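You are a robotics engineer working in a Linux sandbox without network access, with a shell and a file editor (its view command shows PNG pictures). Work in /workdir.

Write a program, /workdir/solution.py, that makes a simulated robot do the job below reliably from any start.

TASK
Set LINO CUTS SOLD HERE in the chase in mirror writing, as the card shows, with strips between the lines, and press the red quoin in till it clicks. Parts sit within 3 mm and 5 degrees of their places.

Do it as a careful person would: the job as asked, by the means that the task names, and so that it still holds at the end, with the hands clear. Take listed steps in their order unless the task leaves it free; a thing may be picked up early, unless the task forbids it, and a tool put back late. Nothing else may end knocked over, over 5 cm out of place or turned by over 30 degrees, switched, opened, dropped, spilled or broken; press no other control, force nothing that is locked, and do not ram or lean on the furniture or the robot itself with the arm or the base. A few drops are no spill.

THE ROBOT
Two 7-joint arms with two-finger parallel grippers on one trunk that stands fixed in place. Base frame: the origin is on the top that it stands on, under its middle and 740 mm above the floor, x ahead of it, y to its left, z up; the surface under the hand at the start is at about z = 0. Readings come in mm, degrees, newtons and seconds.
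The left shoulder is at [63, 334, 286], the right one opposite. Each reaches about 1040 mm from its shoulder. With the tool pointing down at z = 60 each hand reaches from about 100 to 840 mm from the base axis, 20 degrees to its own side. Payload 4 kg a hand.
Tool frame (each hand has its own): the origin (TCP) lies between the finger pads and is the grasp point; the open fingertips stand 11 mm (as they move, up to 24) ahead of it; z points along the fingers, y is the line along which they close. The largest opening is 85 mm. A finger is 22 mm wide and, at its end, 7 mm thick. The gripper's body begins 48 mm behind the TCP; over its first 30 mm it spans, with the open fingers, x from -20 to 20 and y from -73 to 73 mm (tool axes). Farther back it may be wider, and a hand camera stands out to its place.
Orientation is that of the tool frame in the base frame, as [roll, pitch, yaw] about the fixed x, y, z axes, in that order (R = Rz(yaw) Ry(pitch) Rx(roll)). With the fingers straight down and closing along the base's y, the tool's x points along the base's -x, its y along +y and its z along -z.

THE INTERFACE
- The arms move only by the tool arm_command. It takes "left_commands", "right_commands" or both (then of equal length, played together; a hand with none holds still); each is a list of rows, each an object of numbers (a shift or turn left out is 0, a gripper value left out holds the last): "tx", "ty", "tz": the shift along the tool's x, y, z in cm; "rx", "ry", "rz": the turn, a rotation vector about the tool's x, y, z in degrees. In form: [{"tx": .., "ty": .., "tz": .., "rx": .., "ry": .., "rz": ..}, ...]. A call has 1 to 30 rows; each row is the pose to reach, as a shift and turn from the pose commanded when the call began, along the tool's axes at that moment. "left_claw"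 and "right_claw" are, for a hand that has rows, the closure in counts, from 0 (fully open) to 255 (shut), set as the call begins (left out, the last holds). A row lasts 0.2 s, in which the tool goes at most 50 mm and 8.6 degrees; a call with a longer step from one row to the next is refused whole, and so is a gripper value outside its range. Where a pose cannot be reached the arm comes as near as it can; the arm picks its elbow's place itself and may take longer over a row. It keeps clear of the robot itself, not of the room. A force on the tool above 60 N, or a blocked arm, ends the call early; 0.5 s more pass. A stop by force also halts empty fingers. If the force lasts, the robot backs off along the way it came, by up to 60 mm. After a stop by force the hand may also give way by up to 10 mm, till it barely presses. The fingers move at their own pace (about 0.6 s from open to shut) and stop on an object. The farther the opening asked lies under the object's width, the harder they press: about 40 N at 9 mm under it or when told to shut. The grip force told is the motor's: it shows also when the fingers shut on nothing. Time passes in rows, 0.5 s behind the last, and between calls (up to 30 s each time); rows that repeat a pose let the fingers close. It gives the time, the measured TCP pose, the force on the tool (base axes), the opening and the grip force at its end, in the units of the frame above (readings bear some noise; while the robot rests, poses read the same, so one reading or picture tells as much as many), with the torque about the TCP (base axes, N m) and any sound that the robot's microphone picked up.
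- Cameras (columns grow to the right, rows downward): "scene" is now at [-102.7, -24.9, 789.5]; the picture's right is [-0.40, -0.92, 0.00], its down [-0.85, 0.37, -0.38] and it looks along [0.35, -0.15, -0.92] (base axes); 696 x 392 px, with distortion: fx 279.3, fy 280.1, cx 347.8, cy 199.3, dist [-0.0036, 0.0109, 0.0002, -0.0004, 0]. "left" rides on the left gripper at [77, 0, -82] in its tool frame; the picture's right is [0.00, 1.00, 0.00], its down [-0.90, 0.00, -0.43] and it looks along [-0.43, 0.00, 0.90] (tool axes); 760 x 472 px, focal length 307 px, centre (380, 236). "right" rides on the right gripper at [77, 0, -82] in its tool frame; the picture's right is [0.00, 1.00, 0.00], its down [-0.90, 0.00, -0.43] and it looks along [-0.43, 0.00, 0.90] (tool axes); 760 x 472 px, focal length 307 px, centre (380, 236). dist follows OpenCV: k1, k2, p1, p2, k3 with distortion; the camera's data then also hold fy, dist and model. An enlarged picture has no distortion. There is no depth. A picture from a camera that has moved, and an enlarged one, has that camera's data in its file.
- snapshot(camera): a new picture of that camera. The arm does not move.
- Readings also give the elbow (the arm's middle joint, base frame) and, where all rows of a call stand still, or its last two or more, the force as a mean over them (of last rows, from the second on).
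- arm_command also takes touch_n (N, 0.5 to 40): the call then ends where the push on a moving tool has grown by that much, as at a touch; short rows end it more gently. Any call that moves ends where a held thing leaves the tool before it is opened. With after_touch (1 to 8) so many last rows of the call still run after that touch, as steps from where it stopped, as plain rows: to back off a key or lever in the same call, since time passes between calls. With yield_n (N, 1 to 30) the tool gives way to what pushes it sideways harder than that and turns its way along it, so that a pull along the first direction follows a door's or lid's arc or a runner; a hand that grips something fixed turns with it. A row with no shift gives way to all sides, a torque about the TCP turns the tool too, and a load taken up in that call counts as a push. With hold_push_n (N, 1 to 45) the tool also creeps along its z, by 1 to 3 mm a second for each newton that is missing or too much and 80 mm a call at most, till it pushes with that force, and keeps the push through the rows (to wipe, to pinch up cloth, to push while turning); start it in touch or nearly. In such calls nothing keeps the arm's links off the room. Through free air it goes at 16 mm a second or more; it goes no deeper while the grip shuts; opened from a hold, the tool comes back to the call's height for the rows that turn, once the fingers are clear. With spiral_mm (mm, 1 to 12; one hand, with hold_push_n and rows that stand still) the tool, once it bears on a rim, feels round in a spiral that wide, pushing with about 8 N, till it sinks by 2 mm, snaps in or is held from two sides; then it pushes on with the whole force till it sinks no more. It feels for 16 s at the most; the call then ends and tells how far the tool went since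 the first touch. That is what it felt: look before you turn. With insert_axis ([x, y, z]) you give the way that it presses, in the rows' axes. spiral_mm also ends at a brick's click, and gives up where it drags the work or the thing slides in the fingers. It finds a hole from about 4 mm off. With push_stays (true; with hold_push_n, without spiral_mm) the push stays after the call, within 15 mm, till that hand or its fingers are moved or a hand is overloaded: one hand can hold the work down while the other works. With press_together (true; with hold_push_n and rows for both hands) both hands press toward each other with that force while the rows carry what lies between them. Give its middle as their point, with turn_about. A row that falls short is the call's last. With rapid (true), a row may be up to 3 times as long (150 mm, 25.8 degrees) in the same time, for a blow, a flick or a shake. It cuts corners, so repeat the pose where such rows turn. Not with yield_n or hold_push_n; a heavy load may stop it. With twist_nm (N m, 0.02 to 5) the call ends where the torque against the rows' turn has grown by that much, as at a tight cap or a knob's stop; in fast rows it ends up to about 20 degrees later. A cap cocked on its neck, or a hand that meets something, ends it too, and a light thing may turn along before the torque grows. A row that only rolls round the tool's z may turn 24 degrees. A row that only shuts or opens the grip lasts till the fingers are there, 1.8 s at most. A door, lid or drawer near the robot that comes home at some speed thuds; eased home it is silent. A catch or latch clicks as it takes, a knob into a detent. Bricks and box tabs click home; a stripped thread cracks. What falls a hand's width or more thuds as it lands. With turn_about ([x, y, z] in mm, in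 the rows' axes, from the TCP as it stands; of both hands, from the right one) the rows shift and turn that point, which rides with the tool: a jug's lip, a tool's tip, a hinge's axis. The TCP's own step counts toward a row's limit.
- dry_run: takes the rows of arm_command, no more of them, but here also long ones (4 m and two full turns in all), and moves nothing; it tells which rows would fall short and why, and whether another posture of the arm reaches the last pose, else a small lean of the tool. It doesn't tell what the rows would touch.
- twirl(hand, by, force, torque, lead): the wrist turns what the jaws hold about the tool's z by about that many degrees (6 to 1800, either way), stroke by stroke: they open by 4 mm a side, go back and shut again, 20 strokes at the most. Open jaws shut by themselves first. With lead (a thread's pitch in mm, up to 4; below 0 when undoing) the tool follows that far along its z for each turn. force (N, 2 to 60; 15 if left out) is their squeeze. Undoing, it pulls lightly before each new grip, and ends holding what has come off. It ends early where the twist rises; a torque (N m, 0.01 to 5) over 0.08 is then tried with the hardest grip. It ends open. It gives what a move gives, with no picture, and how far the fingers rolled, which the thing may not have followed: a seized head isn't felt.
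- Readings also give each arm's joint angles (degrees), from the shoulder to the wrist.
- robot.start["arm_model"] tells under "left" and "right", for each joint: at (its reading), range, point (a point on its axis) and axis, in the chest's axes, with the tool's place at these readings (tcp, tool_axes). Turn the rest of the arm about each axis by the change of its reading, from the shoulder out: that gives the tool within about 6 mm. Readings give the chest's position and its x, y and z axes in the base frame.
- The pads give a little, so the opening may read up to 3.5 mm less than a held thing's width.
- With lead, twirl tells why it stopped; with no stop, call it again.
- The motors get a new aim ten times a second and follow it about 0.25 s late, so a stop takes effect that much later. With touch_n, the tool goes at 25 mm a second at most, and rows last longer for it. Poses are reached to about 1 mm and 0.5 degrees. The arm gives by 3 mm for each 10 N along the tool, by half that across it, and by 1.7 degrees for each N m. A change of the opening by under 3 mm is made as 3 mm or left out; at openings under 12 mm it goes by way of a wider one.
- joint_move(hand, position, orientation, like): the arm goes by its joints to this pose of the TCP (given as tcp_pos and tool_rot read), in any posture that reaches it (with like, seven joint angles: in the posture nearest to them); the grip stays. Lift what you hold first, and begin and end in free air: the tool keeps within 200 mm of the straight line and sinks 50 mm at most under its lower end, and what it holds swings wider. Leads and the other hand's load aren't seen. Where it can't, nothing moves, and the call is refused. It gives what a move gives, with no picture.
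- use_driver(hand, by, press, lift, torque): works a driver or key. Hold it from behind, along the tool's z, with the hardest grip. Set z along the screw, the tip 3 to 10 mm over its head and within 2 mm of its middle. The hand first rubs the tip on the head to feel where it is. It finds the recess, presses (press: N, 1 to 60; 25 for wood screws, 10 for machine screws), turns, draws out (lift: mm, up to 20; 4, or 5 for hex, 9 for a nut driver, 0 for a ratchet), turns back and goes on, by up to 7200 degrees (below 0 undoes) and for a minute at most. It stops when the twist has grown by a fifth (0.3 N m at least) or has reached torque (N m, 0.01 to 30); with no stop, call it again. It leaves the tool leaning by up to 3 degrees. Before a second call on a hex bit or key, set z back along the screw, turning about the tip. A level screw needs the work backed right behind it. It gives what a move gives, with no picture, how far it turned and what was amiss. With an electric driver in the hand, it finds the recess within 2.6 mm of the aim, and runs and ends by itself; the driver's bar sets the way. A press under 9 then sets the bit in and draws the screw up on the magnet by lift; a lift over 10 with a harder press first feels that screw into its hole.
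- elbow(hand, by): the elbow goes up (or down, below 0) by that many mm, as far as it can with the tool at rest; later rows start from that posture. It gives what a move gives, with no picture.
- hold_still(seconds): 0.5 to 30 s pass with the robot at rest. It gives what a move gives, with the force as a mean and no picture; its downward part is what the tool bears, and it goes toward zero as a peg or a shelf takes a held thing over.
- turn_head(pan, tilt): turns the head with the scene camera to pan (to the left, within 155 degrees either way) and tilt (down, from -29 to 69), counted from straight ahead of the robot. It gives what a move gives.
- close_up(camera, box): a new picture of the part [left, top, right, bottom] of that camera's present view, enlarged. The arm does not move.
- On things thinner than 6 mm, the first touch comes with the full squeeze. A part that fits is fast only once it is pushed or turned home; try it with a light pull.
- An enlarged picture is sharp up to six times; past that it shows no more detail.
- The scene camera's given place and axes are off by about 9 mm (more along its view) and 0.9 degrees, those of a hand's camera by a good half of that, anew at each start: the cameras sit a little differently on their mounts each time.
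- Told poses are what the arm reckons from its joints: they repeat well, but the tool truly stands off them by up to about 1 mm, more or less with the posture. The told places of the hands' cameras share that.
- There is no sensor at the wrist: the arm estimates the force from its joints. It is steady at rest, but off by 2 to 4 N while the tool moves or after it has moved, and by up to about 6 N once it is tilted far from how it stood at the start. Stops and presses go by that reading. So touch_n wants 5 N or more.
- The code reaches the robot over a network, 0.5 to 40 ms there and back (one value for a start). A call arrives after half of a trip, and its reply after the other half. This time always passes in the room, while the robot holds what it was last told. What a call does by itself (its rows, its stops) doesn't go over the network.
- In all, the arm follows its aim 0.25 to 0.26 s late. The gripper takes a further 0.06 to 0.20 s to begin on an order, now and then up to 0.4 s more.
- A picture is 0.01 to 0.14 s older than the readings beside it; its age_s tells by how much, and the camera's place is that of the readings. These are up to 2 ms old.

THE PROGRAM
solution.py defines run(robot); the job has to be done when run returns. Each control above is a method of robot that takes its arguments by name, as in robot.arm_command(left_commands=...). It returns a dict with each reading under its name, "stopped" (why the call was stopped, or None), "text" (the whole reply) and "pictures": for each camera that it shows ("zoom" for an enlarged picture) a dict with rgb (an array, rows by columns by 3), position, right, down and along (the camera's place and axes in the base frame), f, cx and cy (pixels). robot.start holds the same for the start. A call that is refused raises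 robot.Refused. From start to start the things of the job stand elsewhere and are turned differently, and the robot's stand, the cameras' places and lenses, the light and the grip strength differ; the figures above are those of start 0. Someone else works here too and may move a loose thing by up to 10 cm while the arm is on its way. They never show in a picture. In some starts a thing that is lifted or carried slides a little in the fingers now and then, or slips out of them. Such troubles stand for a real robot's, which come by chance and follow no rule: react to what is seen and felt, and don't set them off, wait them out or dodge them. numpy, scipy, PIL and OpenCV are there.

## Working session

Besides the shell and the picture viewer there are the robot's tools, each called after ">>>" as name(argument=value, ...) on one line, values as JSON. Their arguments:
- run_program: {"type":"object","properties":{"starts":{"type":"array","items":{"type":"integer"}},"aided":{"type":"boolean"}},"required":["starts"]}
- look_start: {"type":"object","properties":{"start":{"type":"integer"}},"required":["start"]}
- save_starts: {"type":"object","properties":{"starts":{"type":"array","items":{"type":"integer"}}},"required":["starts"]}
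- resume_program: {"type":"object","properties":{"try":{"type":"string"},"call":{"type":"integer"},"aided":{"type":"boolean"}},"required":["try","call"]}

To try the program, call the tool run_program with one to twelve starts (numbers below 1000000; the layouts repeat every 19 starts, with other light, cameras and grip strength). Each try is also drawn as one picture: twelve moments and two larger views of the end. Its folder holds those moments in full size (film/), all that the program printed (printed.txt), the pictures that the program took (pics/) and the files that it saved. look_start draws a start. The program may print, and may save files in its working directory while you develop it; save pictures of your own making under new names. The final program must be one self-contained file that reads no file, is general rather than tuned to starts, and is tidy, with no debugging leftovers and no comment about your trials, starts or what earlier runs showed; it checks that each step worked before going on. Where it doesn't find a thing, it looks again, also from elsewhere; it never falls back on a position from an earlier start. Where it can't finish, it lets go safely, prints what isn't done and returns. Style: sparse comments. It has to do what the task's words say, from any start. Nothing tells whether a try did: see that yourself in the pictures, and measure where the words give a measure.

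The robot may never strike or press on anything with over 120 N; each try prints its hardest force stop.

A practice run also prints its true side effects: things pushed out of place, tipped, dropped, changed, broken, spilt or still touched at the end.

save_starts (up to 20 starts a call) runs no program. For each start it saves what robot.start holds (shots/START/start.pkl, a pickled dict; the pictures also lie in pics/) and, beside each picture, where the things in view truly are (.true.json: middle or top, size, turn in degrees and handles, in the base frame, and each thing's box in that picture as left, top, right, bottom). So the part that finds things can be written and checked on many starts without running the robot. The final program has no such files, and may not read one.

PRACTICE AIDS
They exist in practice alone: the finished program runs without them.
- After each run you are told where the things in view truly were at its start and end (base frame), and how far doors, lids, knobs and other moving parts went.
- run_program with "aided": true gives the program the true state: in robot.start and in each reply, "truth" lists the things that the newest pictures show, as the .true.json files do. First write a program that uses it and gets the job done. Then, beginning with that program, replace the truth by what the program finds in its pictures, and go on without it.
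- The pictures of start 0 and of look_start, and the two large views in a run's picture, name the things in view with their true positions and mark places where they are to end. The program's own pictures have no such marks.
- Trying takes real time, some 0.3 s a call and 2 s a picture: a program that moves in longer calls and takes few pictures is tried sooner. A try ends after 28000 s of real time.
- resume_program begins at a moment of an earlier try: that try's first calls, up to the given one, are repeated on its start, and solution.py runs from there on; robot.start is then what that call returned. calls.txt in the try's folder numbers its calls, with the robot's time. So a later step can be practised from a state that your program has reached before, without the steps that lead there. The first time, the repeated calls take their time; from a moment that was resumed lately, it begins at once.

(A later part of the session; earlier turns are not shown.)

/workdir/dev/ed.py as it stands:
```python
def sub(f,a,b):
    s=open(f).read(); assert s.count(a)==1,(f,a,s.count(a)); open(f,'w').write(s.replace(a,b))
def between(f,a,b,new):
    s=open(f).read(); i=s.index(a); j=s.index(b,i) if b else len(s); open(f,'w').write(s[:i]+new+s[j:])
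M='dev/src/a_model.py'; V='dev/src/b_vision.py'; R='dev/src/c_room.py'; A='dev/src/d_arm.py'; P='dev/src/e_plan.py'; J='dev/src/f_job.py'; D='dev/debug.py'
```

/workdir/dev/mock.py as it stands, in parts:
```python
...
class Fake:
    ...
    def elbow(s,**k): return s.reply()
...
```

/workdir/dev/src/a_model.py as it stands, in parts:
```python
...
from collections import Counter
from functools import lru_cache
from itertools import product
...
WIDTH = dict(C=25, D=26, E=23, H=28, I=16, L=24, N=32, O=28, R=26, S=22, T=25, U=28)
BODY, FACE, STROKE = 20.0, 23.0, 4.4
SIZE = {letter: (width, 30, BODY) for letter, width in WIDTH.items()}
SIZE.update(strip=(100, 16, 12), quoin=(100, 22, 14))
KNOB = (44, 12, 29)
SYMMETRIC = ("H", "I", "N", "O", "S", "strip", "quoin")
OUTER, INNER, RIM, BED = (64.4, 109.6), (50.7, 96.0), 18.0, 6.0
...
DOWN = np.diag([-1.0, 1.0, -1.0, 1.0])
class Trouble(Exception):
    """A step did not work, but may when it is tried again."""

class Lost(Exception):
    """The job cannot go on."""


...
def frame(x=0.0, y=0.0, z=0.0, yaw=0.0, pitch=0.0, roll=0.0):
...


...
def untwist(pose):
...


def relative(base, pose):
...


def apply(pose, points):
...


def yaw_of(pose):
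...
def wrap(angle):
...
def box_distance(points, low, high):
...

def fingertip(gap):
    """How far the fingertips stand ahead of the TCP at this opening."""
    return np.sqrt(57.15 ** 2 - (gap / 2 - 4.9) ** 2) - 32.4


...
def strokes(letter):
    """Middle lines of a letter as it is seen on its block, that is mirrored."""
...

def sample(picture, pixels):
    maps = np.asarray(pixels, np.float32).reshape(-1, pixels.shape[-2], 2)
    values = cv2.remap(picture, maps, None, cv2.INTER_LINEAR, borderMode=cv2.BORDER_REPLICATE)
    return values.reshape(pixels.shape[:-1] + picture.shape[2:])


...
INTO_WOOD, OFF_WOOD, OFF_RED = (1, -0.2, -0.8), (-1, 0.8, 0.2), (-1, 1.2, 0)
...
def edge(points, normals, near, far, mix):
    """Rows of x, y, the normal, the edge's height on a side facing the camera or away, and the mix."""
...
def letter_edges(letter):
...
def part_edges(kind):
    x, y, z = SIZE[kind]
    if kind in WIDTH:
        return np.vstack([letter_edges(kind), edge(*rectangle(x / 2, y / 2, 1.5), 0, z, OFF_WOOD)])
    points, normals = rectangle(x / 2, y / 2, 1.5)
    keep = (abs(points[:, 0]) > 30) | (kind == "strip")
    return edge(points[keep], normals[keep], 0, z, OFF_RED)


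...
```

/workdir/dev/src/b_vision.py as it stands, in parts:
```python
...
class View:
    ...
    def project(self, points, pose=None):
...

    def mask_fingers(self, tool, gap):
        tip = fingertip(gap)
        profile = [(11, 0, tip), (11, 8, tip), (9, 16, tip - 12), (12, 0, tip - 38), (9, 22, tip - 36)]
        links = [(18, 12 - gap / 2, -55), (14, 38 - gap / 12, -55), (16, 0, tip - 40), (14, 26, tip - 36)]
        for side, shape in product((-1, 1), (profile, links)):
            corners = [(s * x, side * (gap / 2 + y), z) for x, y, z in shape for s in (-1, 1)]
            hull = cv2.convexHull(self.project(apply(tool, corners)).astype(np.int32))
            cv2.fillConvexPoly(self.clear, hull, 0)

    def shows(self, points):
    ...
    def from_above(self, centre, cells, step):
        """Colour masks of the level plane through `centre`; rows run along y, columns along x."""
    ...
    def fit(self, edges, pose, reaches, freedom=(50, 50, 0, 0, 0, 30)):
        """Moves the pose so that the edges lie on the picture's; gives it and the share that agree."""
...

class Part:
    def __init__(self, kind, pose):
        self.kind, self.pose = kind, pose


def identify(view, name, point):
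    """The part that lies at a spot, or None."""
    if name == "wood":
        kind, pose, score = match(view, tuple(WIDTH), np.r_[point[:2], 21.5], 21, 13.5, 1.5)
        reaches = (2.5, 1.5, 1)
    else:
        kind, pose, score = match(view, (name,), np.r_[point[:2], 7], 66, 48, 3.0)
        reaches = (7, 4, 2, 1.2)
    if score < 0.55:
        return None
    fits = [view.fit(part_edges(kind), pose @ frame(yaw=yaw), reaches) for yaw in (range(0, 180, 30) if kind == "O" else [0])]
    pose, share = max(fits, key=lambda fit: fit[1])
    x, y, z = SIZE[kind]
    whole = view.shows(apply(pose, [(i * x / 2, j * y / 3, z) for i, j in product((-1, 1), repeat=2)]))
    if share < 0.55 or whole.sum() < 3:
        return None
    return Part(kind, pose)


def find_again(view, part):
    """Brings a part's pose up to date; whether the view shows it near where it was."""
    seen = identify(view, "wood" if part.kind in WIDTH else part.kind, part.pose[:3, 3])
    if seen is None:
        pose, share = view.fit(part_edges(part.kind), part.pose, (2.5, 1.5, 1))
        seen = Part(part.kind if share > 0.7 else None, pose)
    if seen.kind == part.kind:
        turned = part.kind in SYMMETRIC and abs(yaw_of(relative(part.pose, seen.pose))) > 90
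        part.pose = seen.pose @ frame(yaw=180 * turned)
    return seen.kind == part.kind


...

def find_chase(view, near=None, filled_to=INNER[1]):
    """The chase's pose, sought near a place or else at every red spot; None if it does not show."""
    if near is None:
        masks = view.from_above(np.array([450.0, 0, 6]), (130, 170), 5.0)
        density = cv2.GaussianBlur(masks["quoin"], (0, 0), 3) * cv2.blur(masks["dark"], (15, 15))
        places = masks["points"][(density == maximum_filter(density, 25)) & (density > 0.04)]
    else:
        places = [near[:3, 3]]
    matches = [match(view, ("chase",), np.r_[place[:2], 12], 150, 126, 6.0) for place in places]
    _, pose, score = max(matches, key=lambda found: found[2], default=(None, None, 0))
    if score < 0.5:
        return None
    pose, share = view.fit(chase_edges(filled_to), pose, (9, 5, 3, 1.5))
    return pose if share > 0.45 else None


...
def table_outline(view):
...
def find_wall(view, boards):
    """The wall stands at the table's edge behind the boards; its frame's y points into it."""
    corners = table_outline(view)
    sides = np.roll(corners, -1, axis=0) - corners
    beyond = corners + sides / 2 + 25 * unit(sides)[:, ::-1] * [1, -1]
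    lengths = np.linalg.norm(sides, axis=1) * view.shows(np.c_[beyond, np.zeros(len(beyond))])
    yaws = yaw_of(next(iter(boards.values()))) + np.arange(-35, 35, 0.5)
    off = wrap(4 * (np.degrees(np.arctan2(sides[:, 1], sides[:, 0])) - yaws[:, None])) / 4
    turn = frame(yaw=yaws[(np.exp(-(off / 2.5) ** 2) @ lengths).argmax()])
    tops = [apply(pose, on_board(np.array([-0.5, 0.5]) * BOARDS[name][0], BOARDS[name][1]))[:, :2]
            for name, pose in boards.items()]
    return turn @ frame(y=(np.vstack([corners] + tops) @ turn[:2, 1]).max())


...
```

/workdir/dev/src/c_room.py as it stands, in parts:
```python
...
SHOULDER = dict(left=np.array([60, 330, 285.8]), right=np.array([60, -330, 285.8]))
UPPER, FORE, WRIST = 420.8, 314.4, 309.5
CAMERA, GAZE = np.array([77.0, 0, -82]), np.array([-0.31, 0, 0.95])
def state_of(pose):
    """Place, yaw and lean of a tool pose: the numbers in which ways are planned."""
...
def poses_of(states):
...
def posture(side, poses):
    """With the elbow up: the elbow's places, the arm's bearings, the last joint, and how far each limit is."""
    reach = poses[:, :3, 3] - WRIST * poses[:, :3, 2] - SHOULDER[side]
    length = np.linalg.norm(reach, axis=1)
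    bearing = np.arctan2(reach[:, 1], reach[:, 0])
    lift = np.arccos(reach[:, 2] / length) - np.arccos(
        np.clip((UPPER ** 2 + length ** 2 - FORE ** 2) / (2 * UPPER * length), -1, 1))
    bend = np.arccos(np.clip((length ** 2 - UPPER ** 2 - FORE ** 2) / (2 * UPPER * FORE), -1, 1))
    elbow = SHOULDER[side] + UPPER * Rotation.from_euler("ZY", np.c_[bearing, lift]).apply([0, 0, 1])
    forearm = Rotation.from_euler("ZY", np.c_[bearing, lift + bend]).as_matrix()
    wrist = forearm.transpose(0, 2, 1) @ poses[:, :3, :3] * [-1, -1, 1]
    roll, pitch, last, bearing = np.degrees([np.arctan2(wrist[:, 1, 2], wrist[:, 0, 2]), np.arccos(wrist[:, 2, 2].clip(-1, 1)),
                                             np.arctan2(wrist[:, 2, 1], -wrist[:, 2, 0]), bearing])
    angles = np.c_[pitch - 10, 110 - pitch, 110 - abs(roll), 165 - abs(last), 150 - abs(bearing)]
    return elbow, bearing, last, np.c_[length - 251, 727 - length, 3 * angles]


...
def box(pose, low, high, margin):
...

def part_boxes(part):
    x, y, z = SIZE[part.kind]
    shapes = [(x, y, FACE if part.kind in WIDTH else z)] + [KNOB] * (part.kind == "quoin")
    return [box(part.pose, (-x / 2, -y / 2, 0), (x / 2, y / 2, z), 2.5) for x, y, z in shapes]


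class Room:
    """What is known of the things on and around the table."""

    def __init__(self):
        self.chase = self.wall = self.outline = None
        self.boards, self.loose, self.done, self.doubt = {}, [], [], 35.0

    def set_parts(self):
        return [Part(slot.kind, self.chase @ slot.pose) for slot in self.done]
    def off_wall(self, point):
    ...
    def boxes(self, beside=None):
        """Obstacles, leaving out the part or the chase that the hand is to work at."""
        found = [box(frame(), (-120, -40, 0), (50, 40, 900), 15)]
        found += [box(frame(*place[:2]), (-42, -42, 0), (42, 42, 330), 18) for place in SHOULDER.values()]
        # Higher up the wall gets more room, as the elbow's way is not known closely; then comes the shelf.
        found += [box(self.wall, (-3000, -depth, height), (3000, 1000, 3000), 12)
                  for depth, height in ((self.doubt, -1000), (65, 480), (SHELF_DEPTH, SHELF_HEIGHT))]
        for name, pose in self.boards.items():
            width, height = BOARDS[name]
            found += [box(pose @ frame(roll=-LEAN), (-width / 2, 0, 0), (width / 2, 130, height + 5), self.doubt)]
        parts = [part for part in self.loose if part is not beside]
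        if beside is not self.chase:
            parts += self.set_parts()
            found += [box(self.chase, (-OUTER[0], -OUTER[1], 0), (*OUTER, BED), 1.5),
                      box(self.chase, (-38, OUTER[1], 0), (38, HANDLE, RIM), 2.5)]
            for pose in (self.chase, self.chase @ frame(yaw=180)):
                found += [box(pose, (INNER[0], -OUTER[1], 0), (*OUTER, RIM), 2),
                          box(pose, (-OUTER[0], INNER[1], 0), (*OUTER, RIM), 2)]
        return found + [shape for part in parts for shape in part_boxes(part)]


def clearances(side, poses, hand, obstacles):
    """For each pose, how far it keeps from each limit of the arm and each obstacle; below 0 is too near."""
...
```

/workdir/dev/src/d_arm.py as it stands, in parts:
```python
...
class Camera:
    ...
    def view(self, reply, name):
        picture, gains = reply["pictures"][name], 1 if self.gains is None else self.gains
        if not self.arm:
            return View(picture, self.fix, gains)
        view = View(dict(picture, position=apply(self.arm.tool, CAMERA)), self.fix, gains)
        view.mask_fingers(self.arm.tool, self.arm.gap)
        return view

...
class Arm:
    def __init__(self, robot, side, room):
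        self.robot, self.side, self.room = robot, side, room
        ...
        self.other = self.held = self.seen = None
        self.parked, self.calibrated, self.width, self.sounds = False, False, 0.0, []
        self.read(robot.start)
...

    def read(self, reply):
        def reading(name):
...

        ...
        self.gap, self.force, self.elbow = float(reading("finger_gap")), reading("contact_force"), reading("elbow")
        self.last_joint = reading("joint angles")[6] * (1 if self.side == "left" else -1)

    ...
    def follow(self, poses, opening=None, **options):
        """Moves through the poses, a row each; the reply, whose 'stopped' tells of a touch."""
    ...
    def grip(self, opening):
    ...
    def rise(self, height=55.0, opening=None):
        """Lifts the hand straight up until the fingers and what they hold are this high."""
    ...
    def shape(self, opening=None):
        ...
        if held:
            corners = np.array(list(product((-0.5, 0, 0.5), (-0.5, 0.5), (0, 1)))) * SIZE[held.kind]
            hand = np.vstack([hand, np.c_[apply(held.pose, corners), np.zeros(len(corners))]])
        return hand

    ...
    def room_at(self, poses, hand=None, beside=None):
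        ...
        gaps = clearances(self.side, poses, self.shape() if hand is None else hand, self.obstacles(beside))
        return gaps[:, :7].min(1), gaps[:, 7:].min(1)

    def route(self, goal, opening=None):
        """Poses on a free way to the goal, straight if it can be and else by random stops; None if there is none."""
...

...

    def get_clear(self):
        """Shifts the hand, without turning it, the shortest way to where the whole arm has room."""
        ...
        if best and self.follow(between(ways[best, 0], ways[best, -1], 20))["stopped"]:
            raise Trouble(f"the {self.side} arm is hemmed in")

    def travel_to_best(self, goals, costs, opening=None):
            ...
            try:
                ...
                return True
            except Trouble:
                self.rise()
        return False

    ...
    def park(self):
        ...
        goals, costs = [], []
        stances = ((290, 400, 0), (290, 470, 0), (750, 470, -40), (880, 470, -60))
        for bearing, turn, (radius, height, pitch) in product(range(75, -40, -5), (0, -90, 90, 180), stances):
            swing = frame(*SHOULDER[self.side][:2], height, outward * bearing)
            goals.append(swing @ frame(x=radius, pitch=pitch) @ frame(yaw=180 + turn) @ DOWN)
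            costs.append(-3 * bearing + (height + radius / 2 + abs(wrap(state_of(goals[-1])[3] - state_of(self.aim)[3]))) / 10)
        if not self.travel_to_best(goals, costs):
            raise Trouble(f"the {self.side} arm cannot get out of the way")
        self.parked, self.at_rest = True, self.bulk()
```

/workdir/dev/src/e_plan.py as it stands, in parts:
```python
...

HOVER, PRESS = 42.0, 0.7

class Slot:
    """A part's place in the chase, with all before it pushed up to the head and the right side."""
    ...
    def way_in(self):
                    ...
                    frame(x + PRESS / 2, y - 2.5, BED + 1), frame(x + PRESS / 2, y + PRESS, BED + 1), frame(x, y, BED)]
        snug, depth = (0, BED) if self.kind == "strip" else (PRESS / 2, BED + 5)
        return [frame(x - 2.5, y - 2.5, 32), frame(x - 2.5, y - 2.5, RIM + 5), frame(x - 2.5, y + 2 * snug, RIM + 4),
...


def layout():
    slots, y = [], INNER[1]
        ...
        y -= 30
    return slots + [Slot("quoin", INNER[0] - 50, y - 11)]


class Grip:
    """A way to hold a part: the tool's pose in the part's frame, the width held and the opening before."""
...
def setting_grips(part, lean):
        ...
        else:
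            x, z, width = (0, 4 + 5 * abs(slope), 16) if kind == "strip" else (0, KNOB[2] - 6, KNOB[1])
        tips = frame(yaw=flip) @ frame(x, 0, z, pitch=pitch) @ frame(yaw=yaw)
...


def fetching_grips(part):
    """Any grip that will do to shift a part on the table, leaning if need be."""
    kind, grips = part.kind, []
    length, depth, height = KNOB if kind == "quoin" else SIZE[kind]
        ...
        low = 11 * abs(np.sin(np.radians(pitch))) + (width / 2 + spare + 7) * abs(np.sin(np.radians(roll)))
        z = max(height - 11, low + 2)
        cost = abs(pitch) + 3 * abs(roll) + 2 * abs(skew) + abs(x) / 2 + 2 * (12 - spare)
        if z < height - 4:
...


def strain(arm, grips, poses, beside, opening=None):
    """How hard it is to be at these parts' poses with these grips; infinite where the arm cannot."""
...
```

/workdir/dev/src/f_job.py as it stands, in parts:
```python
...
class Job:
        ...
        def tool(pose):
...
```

```bash
cd /workdir; cp -r dev/src dev/src_015; cat > /tmp/e.py <<'E'
exec(open('dev/ed.py').read())
# ---- model
sub(M,'quoin=(100, 22, 14))\nKNOB = (44, 12, 29)','quoin=(100, 22, 12))\nKNOB, CHAMFER = (44, 12, 30), 2.0')
sub(M,'''class Lost(Exception):''','''class Blocked(Trouble):
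    """An arm does not get to where it is sent."""


class Lost(Exception):''')
sub(M,'''def fingertip(gap):''','''def corners(size):
    return np.array(list(product((-0.5, 0.5), (-0.5, 0.5), (0, 1)))) * size


def slant(pose):
    """How far the pose's z axis is from upright."""
    return np.degrees(np.arccos(np.clip(pose[2, 2], -1, 1)))


def fingertip(gap):''')
sub(M,'''def sample(picture, pixels):''','''def colour_of(kind):
    return "wood" if kind in WIDTH else kind


def height_of(kind):
    return FACE if kind in WIDTH else KNOB[2] if kind == "quoin" else SIZE[kind][2]


def stance(kind, pitch=0, roll=0):
    """The pose of a part that is turned so and lies on the origin."""
    turn = frame(pitch=pitch, roll=roll)
    points = apply(turn, corners((*SIZE[kind][:2], height_of(kind))))
    return frame(*-points.mean(0)[:2], -points[:, 2].min()) @ turn


def stances(kind):
    """All the ways in which a part can lie."""
    turns = [(0, 0), (0, 90)] + [(90, 0), (0, 180)] * (kind in WIDTH) + [(0, -90), (-90, 0)] * (kind not in SYMMETRIC)
    return [stance(kind, *turn) for turn in turns]


class Part:
    def __init__(self, kind, pose):
        self.kind, self.pose = kind, pose

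    def middle(self):
        return apply(self.pose, (0, 0, SIZE[self.kind][2] / 2))

    def turns_needed(self):
        return round(slant(self.pose) / 90)

    def stands_on_table(self):
        return not self.turns_needed() and self.pose[2, 3] < 1

    def solids(self):
        return [SIZE[self.kind], KNOB] if self.kind == "quoin" else [(*SIZE[self.kind][:2], height_of(self.kind))]

    def distance(self, point):
        local = apply(np.linalg.inv(self.pose), point)
        return min(box_distance(local, corners(size)[0], corners(size)[-1]) for size in self.solids())


def sample(picture, pixels):''')
sub(M,'return edge(points[keep], normals[keep], 0, z, OFF_RED)','return edge(points[keep], normals[keep], CHAMFER * (kind == "quoin"), z, OFF_RED)')
# ---- vision
sub(V,'''    def mask_fingers(self, tool, gap):
''','''    def hide(self, points):
        cv2.fillConvexPoly(self.clear, cv2.convexHull(self.project(points).astype(np.int32)), 0)

    def hide_fingers(self, tool, gap):
''')
sub(V,'''            corners = [(s * x, side * (gap / 2 + y), z) for x, y, z in shape for s in (-1, 1)]
            hull = cv2.convexHull(self.project(apply(tool, corners)).astype(np.int32))
            cv2.fillConvexPoly(self.clear, hull, 0)
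''','''            self.hide(apply(tool, [(s * x, side * (gap / 2 + y), z) for x, y, z in shape for s in (-1, 1)]))
''')
sub(V,'''class Part:
    def __init__(self, kind, pose):
        self.kind, self.pose = kind, pose


def identify(view, name, point):
    """The part that lies at a spot, or None."""
''','''def identify(view, name, point):
    """The part that stands upright on the table at a spot, or None."""
''')
between(V,'def find_again(view, part):','def find_chase(','''def silhouette(kind, pose, eye, centre, cells, step):
    """A part as it shows on the level plane through `centre`: its body as 1, its letter or knob as 2."""
    def pixels(points):
        rays = apply(pose, points) - eye
        flat = eye + rays * (centre[2] - eye[2]) / rays[:, 2:]
        return np.round(16 * ((flat - centre)[:, :2] / step + cells)).astype(np.int32)

    picture = np.zeros((2 * cells + 1,) * 2, np.uint8)
    body = cv2.convexHull(pixels(corners(SIZE[kind])))
    cv2.fillConvexPoly(picture, body, 1, shift=4)
    if kind == "quoin":
        cv2.fillConvexPoly(picture, cv2.convexHull(pixels(np.maximum(corners(KNOB), (-99, -99, SIZE[kind][2])))), 2, shift=4)
    if kind in WIDTH:
        lines = [pixels(np.c_[line, [(BODY + FACE) / 2] * len(line)]) for line in strokes(kind)]
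        cv2.polylines(picture, lines, False, 2, round(3 / step), shift=4)
    if apply(np.linalg.inv(pose), eye)[2] < SIZE[kind][2]:
        cv2.fillConvexPoly(picture, body, 1, shift=4)
    return picture


def cover(view, kind, poses, slack, step):
    """Of these poses, shifted by up to `slack`, the one that explains most of the colours: that area, its share, the pose."""
    centre = Part(kind, poses[0]).middle()
    cells, shifts = round((36 if kind in WIDTH else 70) / step), round(slack / step)
    masks = view.from_above(centre, cells + shifts, step)
    evidence = [(2 * masks[name] - masks["seen"]).astype(np.float32) for name in (colour_of(kind), "grey")]
    results = []
    for pose in poses:
        picture = silhouette(kind, pose, view.pose[:3, 3], centre, cells, step)
        score = sum(cv2.matchTemplate(layer, np.float32(picture == value), cv2.TM_CCORR) for value, layer in enumerate(evidence, 1))
        row, column = np.array(np.unravel_index(score.argmax(), score.shape)) - shifts
        results.append((score.max() * step ** 2, score.max() / max(np.count_nonzero(picture), 1), frame(column * step, row * step) @ pose))
    return max(results, key=lambda result: result[0])


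def cover_near(view, part, slack):
    pivot = frame(*part.middle())
    return cover(view, part.kind, [pivot @ frame(yaw=yaw) @ relative(pivot, part.pose) for yaw in range(-12, 13, 2)], slack, 1.0)


def identify_lying(view, kinds, point, floors):
    """The part, of one of these kinds, that lies at a spot in any stance and on any of the floors; or None."""
    results = []
    for kind, floor in product(kinds, floors):
        eye = view.pose[:3, 3]
        place = point + (eye - point) * floor / eye[2]
        for lying in stances(kind):
            poses = [frame(*place[:2], floor, yaw) @ lying for yaw in range(0, 360, 10)]
            rough = cover(view, kind, poses, 16 if kind in WIDTH else 48, 2.0)[2]
            results.append((*cover_near(view, Part(kind, rough), 4), kind))
    _, share, pose, kind = max(results, key=lambda result: result[0], default=(0, 0, None, None))
    return Part(kind, pose) if share > 0.4 else None


def find_again(view, part):
    """Brings a part's pose up to date; whether the view shows it near where it was."""
    if not part.stands_on_table():
        _, share, pose = cover_near(view, part, 14)
        part.pose = pose if share > 0.4 else part.pose
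        return share > 0.4
    seen = identify(view, colour_of(part.kind), part.pose[:3, 3])
    if seen is None:
        pose, share = view.fit(part_edges(part.kind), part.pose, (2.5, 1.5, 1))
        seen = Part(part.kind if share > 0.7 else None, pose)
    if seen.kind == part.kind:
        turned = part.kind in SYMMETRIC and abs(yaw_of(relative(part.pose, seen.pose))) > 90
        part.pose = seen.pose @ frame(yaw=180 * turned)
    return seen.kind == part.kind


def sits_at(view, kind, place):
    """Whether the view shows such a part seated at this place in the chase."""
    edges = letter_edges(kind) if kind in WIDTH else part_edges(kind)
    fits = [view.fit(edges, place @ frame(y=-back), (3, 2, 1.2), (5, 5, 0, 0, 0, 5)) for back in (0, 4)]
    pose, share = max(fits, key=lambda fit: fit[1])
    x, y, _, _, _, yaw = abs(untwist(relative(place, pose)))
    return share > 0.5 and (x < 2.6 or kind not in WIDTH) and y < 2.4 and yaw < 4.5


''')
sub(V,'''    corners = table_outline(view)
    sides = np.roll(corners, -1, axis=0) - corners
    beyond = corners + sides''','''    outline = table_outline(view)
    sides = np.roll(outline, -1, axis=0) - outline
    beyond = outline + sides''')
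sub(V,'np.vstack([corners] + tops)','np.vstack([outline] + tops)')
# ---- room
between(R,'def part_boxes(part):','class Room','')
sub(R,'[shape for part in parts for shape in part_boxes(part)]','[box(part.pose, *corners(size)[[0, -1]], 2.5) for part in parts for size in part.solids()]')
sub(R,'''    return elbow, bearing, last, np.c_[length - 251, 727 - length, 3 * angles]''','''    return elbow, bearing, last, np.c_[length - 251, 727 - length, np.hypot(*reach.T[:2]) - 200, 3 * angles]''')
# ---- arm
sub(A,'view.mask_fingers','view.hide_fingers')
sub(A,'gaps[:, :7].min(1), gaps[:, 7:].min(1)','gaps[:, :LIMITS].min(1), gaps[:, LIMITS:].min(1)')
sub(R,'UPPER, FORE, WRIST = 420.8, 314.4, 309.5','UPPER, FORE, WRIST, LIMITS = 420.8, 314.4, 309.5, 8')
sub(A,'''        self.last_joint = reading("joint angles")[6] * (1 if self.side == "left" else -1)''','''        self.joints = reading("joint angles")
        self.last_joint = self.joints[6] * (1 if self.side == "left" else -1)''')
sub(A,'self.width, self.sounds = False, False, 0.0, []','self.width, self.sounds, self.trail = False, False, 0.0, [], []')
sub(A,'''            corners = np.array(list(product((-0.5, 0, 0.5), (-0.5, 0.5), (0, 1)))) * SIZE[held.kind]
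            hand = np.vstack([hand, np.c_[apply(held.pose, corners), np.zeros(len(corners))]])''','''            points = np.vstack([corners(SIZE[held.kind]) * (share, 1, 1) for share in (1, 0.35)])
            hand = np.vstack([hand, np.c_[apply(held.pose, points), np.zeros(len(points))]])''')
between(A,'    def route(self','    def get_clear','''    def detours(self, start, end):
        """Stops to try on a way: round the shoulder, back the way the hand came, and then at random."""
        hub = SHOULDER[self.side][:2] @ (1, 1j)
        ends = np.array([start[:2], end[:2]]) @ (1, 1j) - hub
        middle = hub + abs(ends).mean() * np.exp(1j * np.angle(ends).mean())
        yield np.r_[middle.real, middle.imag, (start + end)[2:] / 2]
        yield from (start + shift for shift in self.trail)
        random = np.random.default_rng(0)
        for spread in np.linspace(0.2, 2, 500):
            offset = spread * random.normal(size=6) * [90, 90, 60 * spread, 35, 10, 10]
            offset[2] = abs(offset[2])
            yield start + random.uniform(-0.2, 1.2, 3).clip(0, 1)[[0, 0, 0, 1, 2, 2]] * (end - start) + offset

    def route(self, goal, opening=None):
        """The states at the corners of a free way to the goal; None if there is none."""
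        start, end = state_of(self.aim), state_of(goal)
        _, bearings, lasts, _ = posture(self.side, np.array([self.aim, goal]))
        turn = bearings[1] - bearings[0] - lasts[1] + self.last_joint + wrap(lasts[0] - self.last_joint)
        end[3] = start[3] + turn + wrap(end[3] - start[3] - turn)
        hand, obstacles = self.shape(max(self.gap, opening or 0)), self.obstacles()
        allowed = np.minimum(clearances(self.side, [self.aim, goal], hand, obstacles).min(0), 0) - 1

        def free(poses):
            return (clearances(self.side, poses, hand, obstacles) >= allowed).all()

        def extend(ways, stop):
            nearest = sorted(ways[1:], key=lambda way: np.linalg.norm(way[-1] - stop))[:2]
            return next((way + [stop] for way in ways[:1] + nearest if free(between(way[-1], stop, 35))), None)

        if free(between(start, end, 35)):
            return [start, end]
        trees = [[start]], [[end]]
        for stop in self.detours(start, end):
            if free(poses_of(stop[None])):
                ways = [extend(tree, stop) for tree in trees]
                if all(ways):
                    return ways[0] + ways[1][-2::-1]
                for tree, way in zip(trees, ways):
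                    tree += [way] if way else []
        return None

    def travel(self, goal, opening=None):
        stops = self.route(goal, opening)
        if stops is None:
            raise Blocked(f"the {self.side} hand finds no free way")
        self.trail = [stop - stops[-1] for stop in stops[-2::-1]]
        poses = np.vstack([between(a, b, 35) for a, b in zip(stops, stops[1:])] + [[goal]])
        # The elbow wanders as the hand moves, so it is put back up: the more often, the nearer the wall.
        rows = int(np.interp(self.room.off_wall(SHOULDER[self.side]), (150, 350, 550), (3, 6, 20)))
        for batch in np.array_split(poses, (len(poses) + rows - 1) // rows):
            self.raise_elbow(30 + 2 * rows)
            stopped = self.follow(batch, opening)["stopped"]
            if stopped:
                raise Blocked(f"the {self.side} hand was stopped on its way: {stopped}")
        self.raise_elbow(30 + 2 * rows)

    def raise_elbow(self, leeway):
        if np.linalg.norm(posture(self.side, self.tool[None])[0][0] - self.elbow) > leeway:
            self.read(self.robot.elbow(hand=self.side, by=300))
        swing, lift, spin = self.joints[:3]
        # An upright upper arm may have spun about itself, which would later run it into its stop.
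        if abs(spin) > 80 and abs(lift) < 30 and self.tool[2, 3] > 130:
            angles = Rotation.from_matrix(self.aim[:3, :3]).as_euler("xyz", degrees=True)
            like = [swing - spin, lift * np.cos(np.radians(spin)), 0, *self.joints[3:]]
            with suppress(self.robot.Refused):
                self.read(self.robot.joint_move(hand=self.side, position=self.aim[:3, 3].tolist(),
                                                orientation=angles.tolist(), like=[float(angle) for angle in like]))

''')
sub(M,'from functools','from contextlib import suppress\nfrom functools')
sub(A,'raise Trouble(f"the {self.side} arm is hemmed in")','raise Blocked(f"the {self.side} arm is hemmed in")')
sub(A,'            except Trouble:\n                self.rise()','            except Blocked:\n                self.rise()')
sub(A,'raise Trouble(f"the {self.side} arm cannot get out of the way")','raise Blocked(f"the {self.side} arm cannot get out of the way")')
sub(A,'''        stances = ((290, 400, 0), (290, 470, 0), (750, 470, -40), (880, 470, -60))
        for bearing, turn, (radius, height, pitch) in product(range(75, -40, -5), (0, -90, 90, 180), stances):''','''        perches = ((400, 380, 0), (290, 400, 0), (290, 470, 0), (750, 470, -40), (880, 470, -60))
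        for bearing, turn, (radius, height, pitch) in product(range(75, -40, -5), (0, -90, 90, 180), perches):''')
sub(A,'costs.append(-3 * bearing + (height + radius / 2 + abs(wrap(state_of(goals[-1])[3] - state_of(self.aim)[3]))) / 10)','''spin = abs(wrap(state_of(goals[-1])[3] - state_of(self.aim)[3]))
            costs.append(-3 * bearing + (height + abs(radius - 400) / 2 + spin) / 10)''')
# ---- plan
between(P,'        snug, depth = ','def layout','''        if self.kind == "quoin":
            level = RIM + 2.5
            return [frame(x, y - 3, 32), frame(x, y - 3, level), frame(x, y + 1 + PRESS, level), frame(x, y, level),
                    frame(x, y, BED + 4)]
        return [frame(x - 2.5, y, 32), frame(x - 2.5, y, RIM + 4), frame(x - 2.5, y, RIM, pitch=4.5),
                frame(x + PRESS / 2, y, RIM, pitch=4.5), frame(x + PRESS / 2, y, RIM - 5), frame(x, y, BED)]


''')
sub(P,'Slot("quoin", INNER[0] - 50, y - 11)','Slot("quoin", 0, (y - INNER[1]) / 2)')
sub(P,'(0, KNOB[2] - 6, KNOB[1])','(0, KNOB[2] - 7, KNOB[1])')
sub(P,'''    """Any grip that will do to shift a part on the table, leaning if need be."""
''','''    """Any grip that will do to shift an upright part, leaning if need be."""
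''')
sub(P,'''        z = max(height - 11, low + 2)
''','''        z = max(height - (11 if part.stands_on_table() else 6), low + 2)
''')
sub(P,'''def strain(''','''def turning_grips(part):
    """Grips on a tipped part, from above or leaning far enough to turn it over."""
    kind, grips = part.kind, []
    length, depth, height = part.solids()[-1]
    axes = [(frame(), depth), (frame(yaw=90), length), (frame(roll=90), height)]
    backs = dict(quoin=(0,), strip=(3,)).get(kind, (0, 4))
    for (axis, width), pitch, flip, back, spare in product(axes, range(-180, 180, 15), (0, 180), backs, (12, 7)):
        tips = frame(z=height / 2) @ axis @ frame(pitch=pitch) @ frame(z=back, yaw=flip)
        if kind == "quoin" and width == length:
            if abs(pitch) > 90:
                continue
            tips = frame(z=11 * abs(tips[2, 0])) @ tips
        placed = part.pose @ tips
        if width < 60 and abs(placed[2, 1]) < 0.5 and slant(placed) < MOST_LEAN:
            grips.append(Grip(part, tips, width, spare, slant(placed) / 2 + 40 * placed[2, 0] + 2 * (12 - spare) + 3 * back))
    return grips


def landings(grip):
    """The stances in which this grip can lay its part down, no more tipped than it is now."""
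    part = grip.part
    # A strip is too long to be held by its ends: it is tilted until it rolls over when let go.
    options = stances(part.kind) + [frame(z=7) @ stance("strip", roll=40)] * (part.kind == "strip" and part.turns_needed())
    return [Part(part.kind, option) for option in options
            if slant(option @ grip.pose @ DOWN) < MOST_LEAN and slant(option) < slant(part.pose) + 45]


def settled(kind, pose):
    """The part once it has been let go at this pose."""
    return Part(kind, pose if slant(pose) > 45 else frame(*pose[:2, 3], 0, yaw_of(pose)))


def strain(''')
sub(P,'HOVER, PRESS = 42.0, 0.7','HOVER, PRESS, MOST_LEAN = 42.0, 0.7, 62.0')
E
python3 /tmp/e.py; sed -i 's/mask_fingers/hide_fingers/' dev/*.py; git diff --stat 2>/dev/null; grep -n "part_boxes\|corners" dev/src/*.py | cut -c1-140
```

```text
dev/src/a_model.py:95:def corners(size):
dev/src/a_model.py:167:    points = apply(turn, corners((*SIZE[kind][:2], height_of(kind))))
dev/src/a_model.py:195:        return min(box_distance(local, corners(size)[0], corners(size)[-1]) for size in self.solids())
dev/src/b_vision.py:213:    body = cv2.convexHull(pixels(corners(SIZE[kind])))
dev/src/b_vision.py:216:        cv2.fillConvexPoly(picture, cv2.convexHull(pixels(np.maximum(corners(KNOB), (-99, -99, SIZE[kind][2])))), 2,
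dev/src/c_room.py:106:        return found + [box(part.pose, *corners(size)[[0, -1]], 2.5) for part in parts for size in part.solids()]
dev/src/d_arm.py:34:        corners = [int(round(value)) for value in np.r_[middle - half, middle + half]]
dev/src/d_arm.py:35:        return self.view(self.robot.close_up(camera=self.name, box=corners), "zoom")
dev/src/d_arm.py:128:            points = np.vstack([corners(SIZE[held.kind]) * (share, 1, 1) for share in (1, 0.35)])
dev/src/d_arm.py:159:        """The states at the corners of a free way to the goal; None if there is none."""
```

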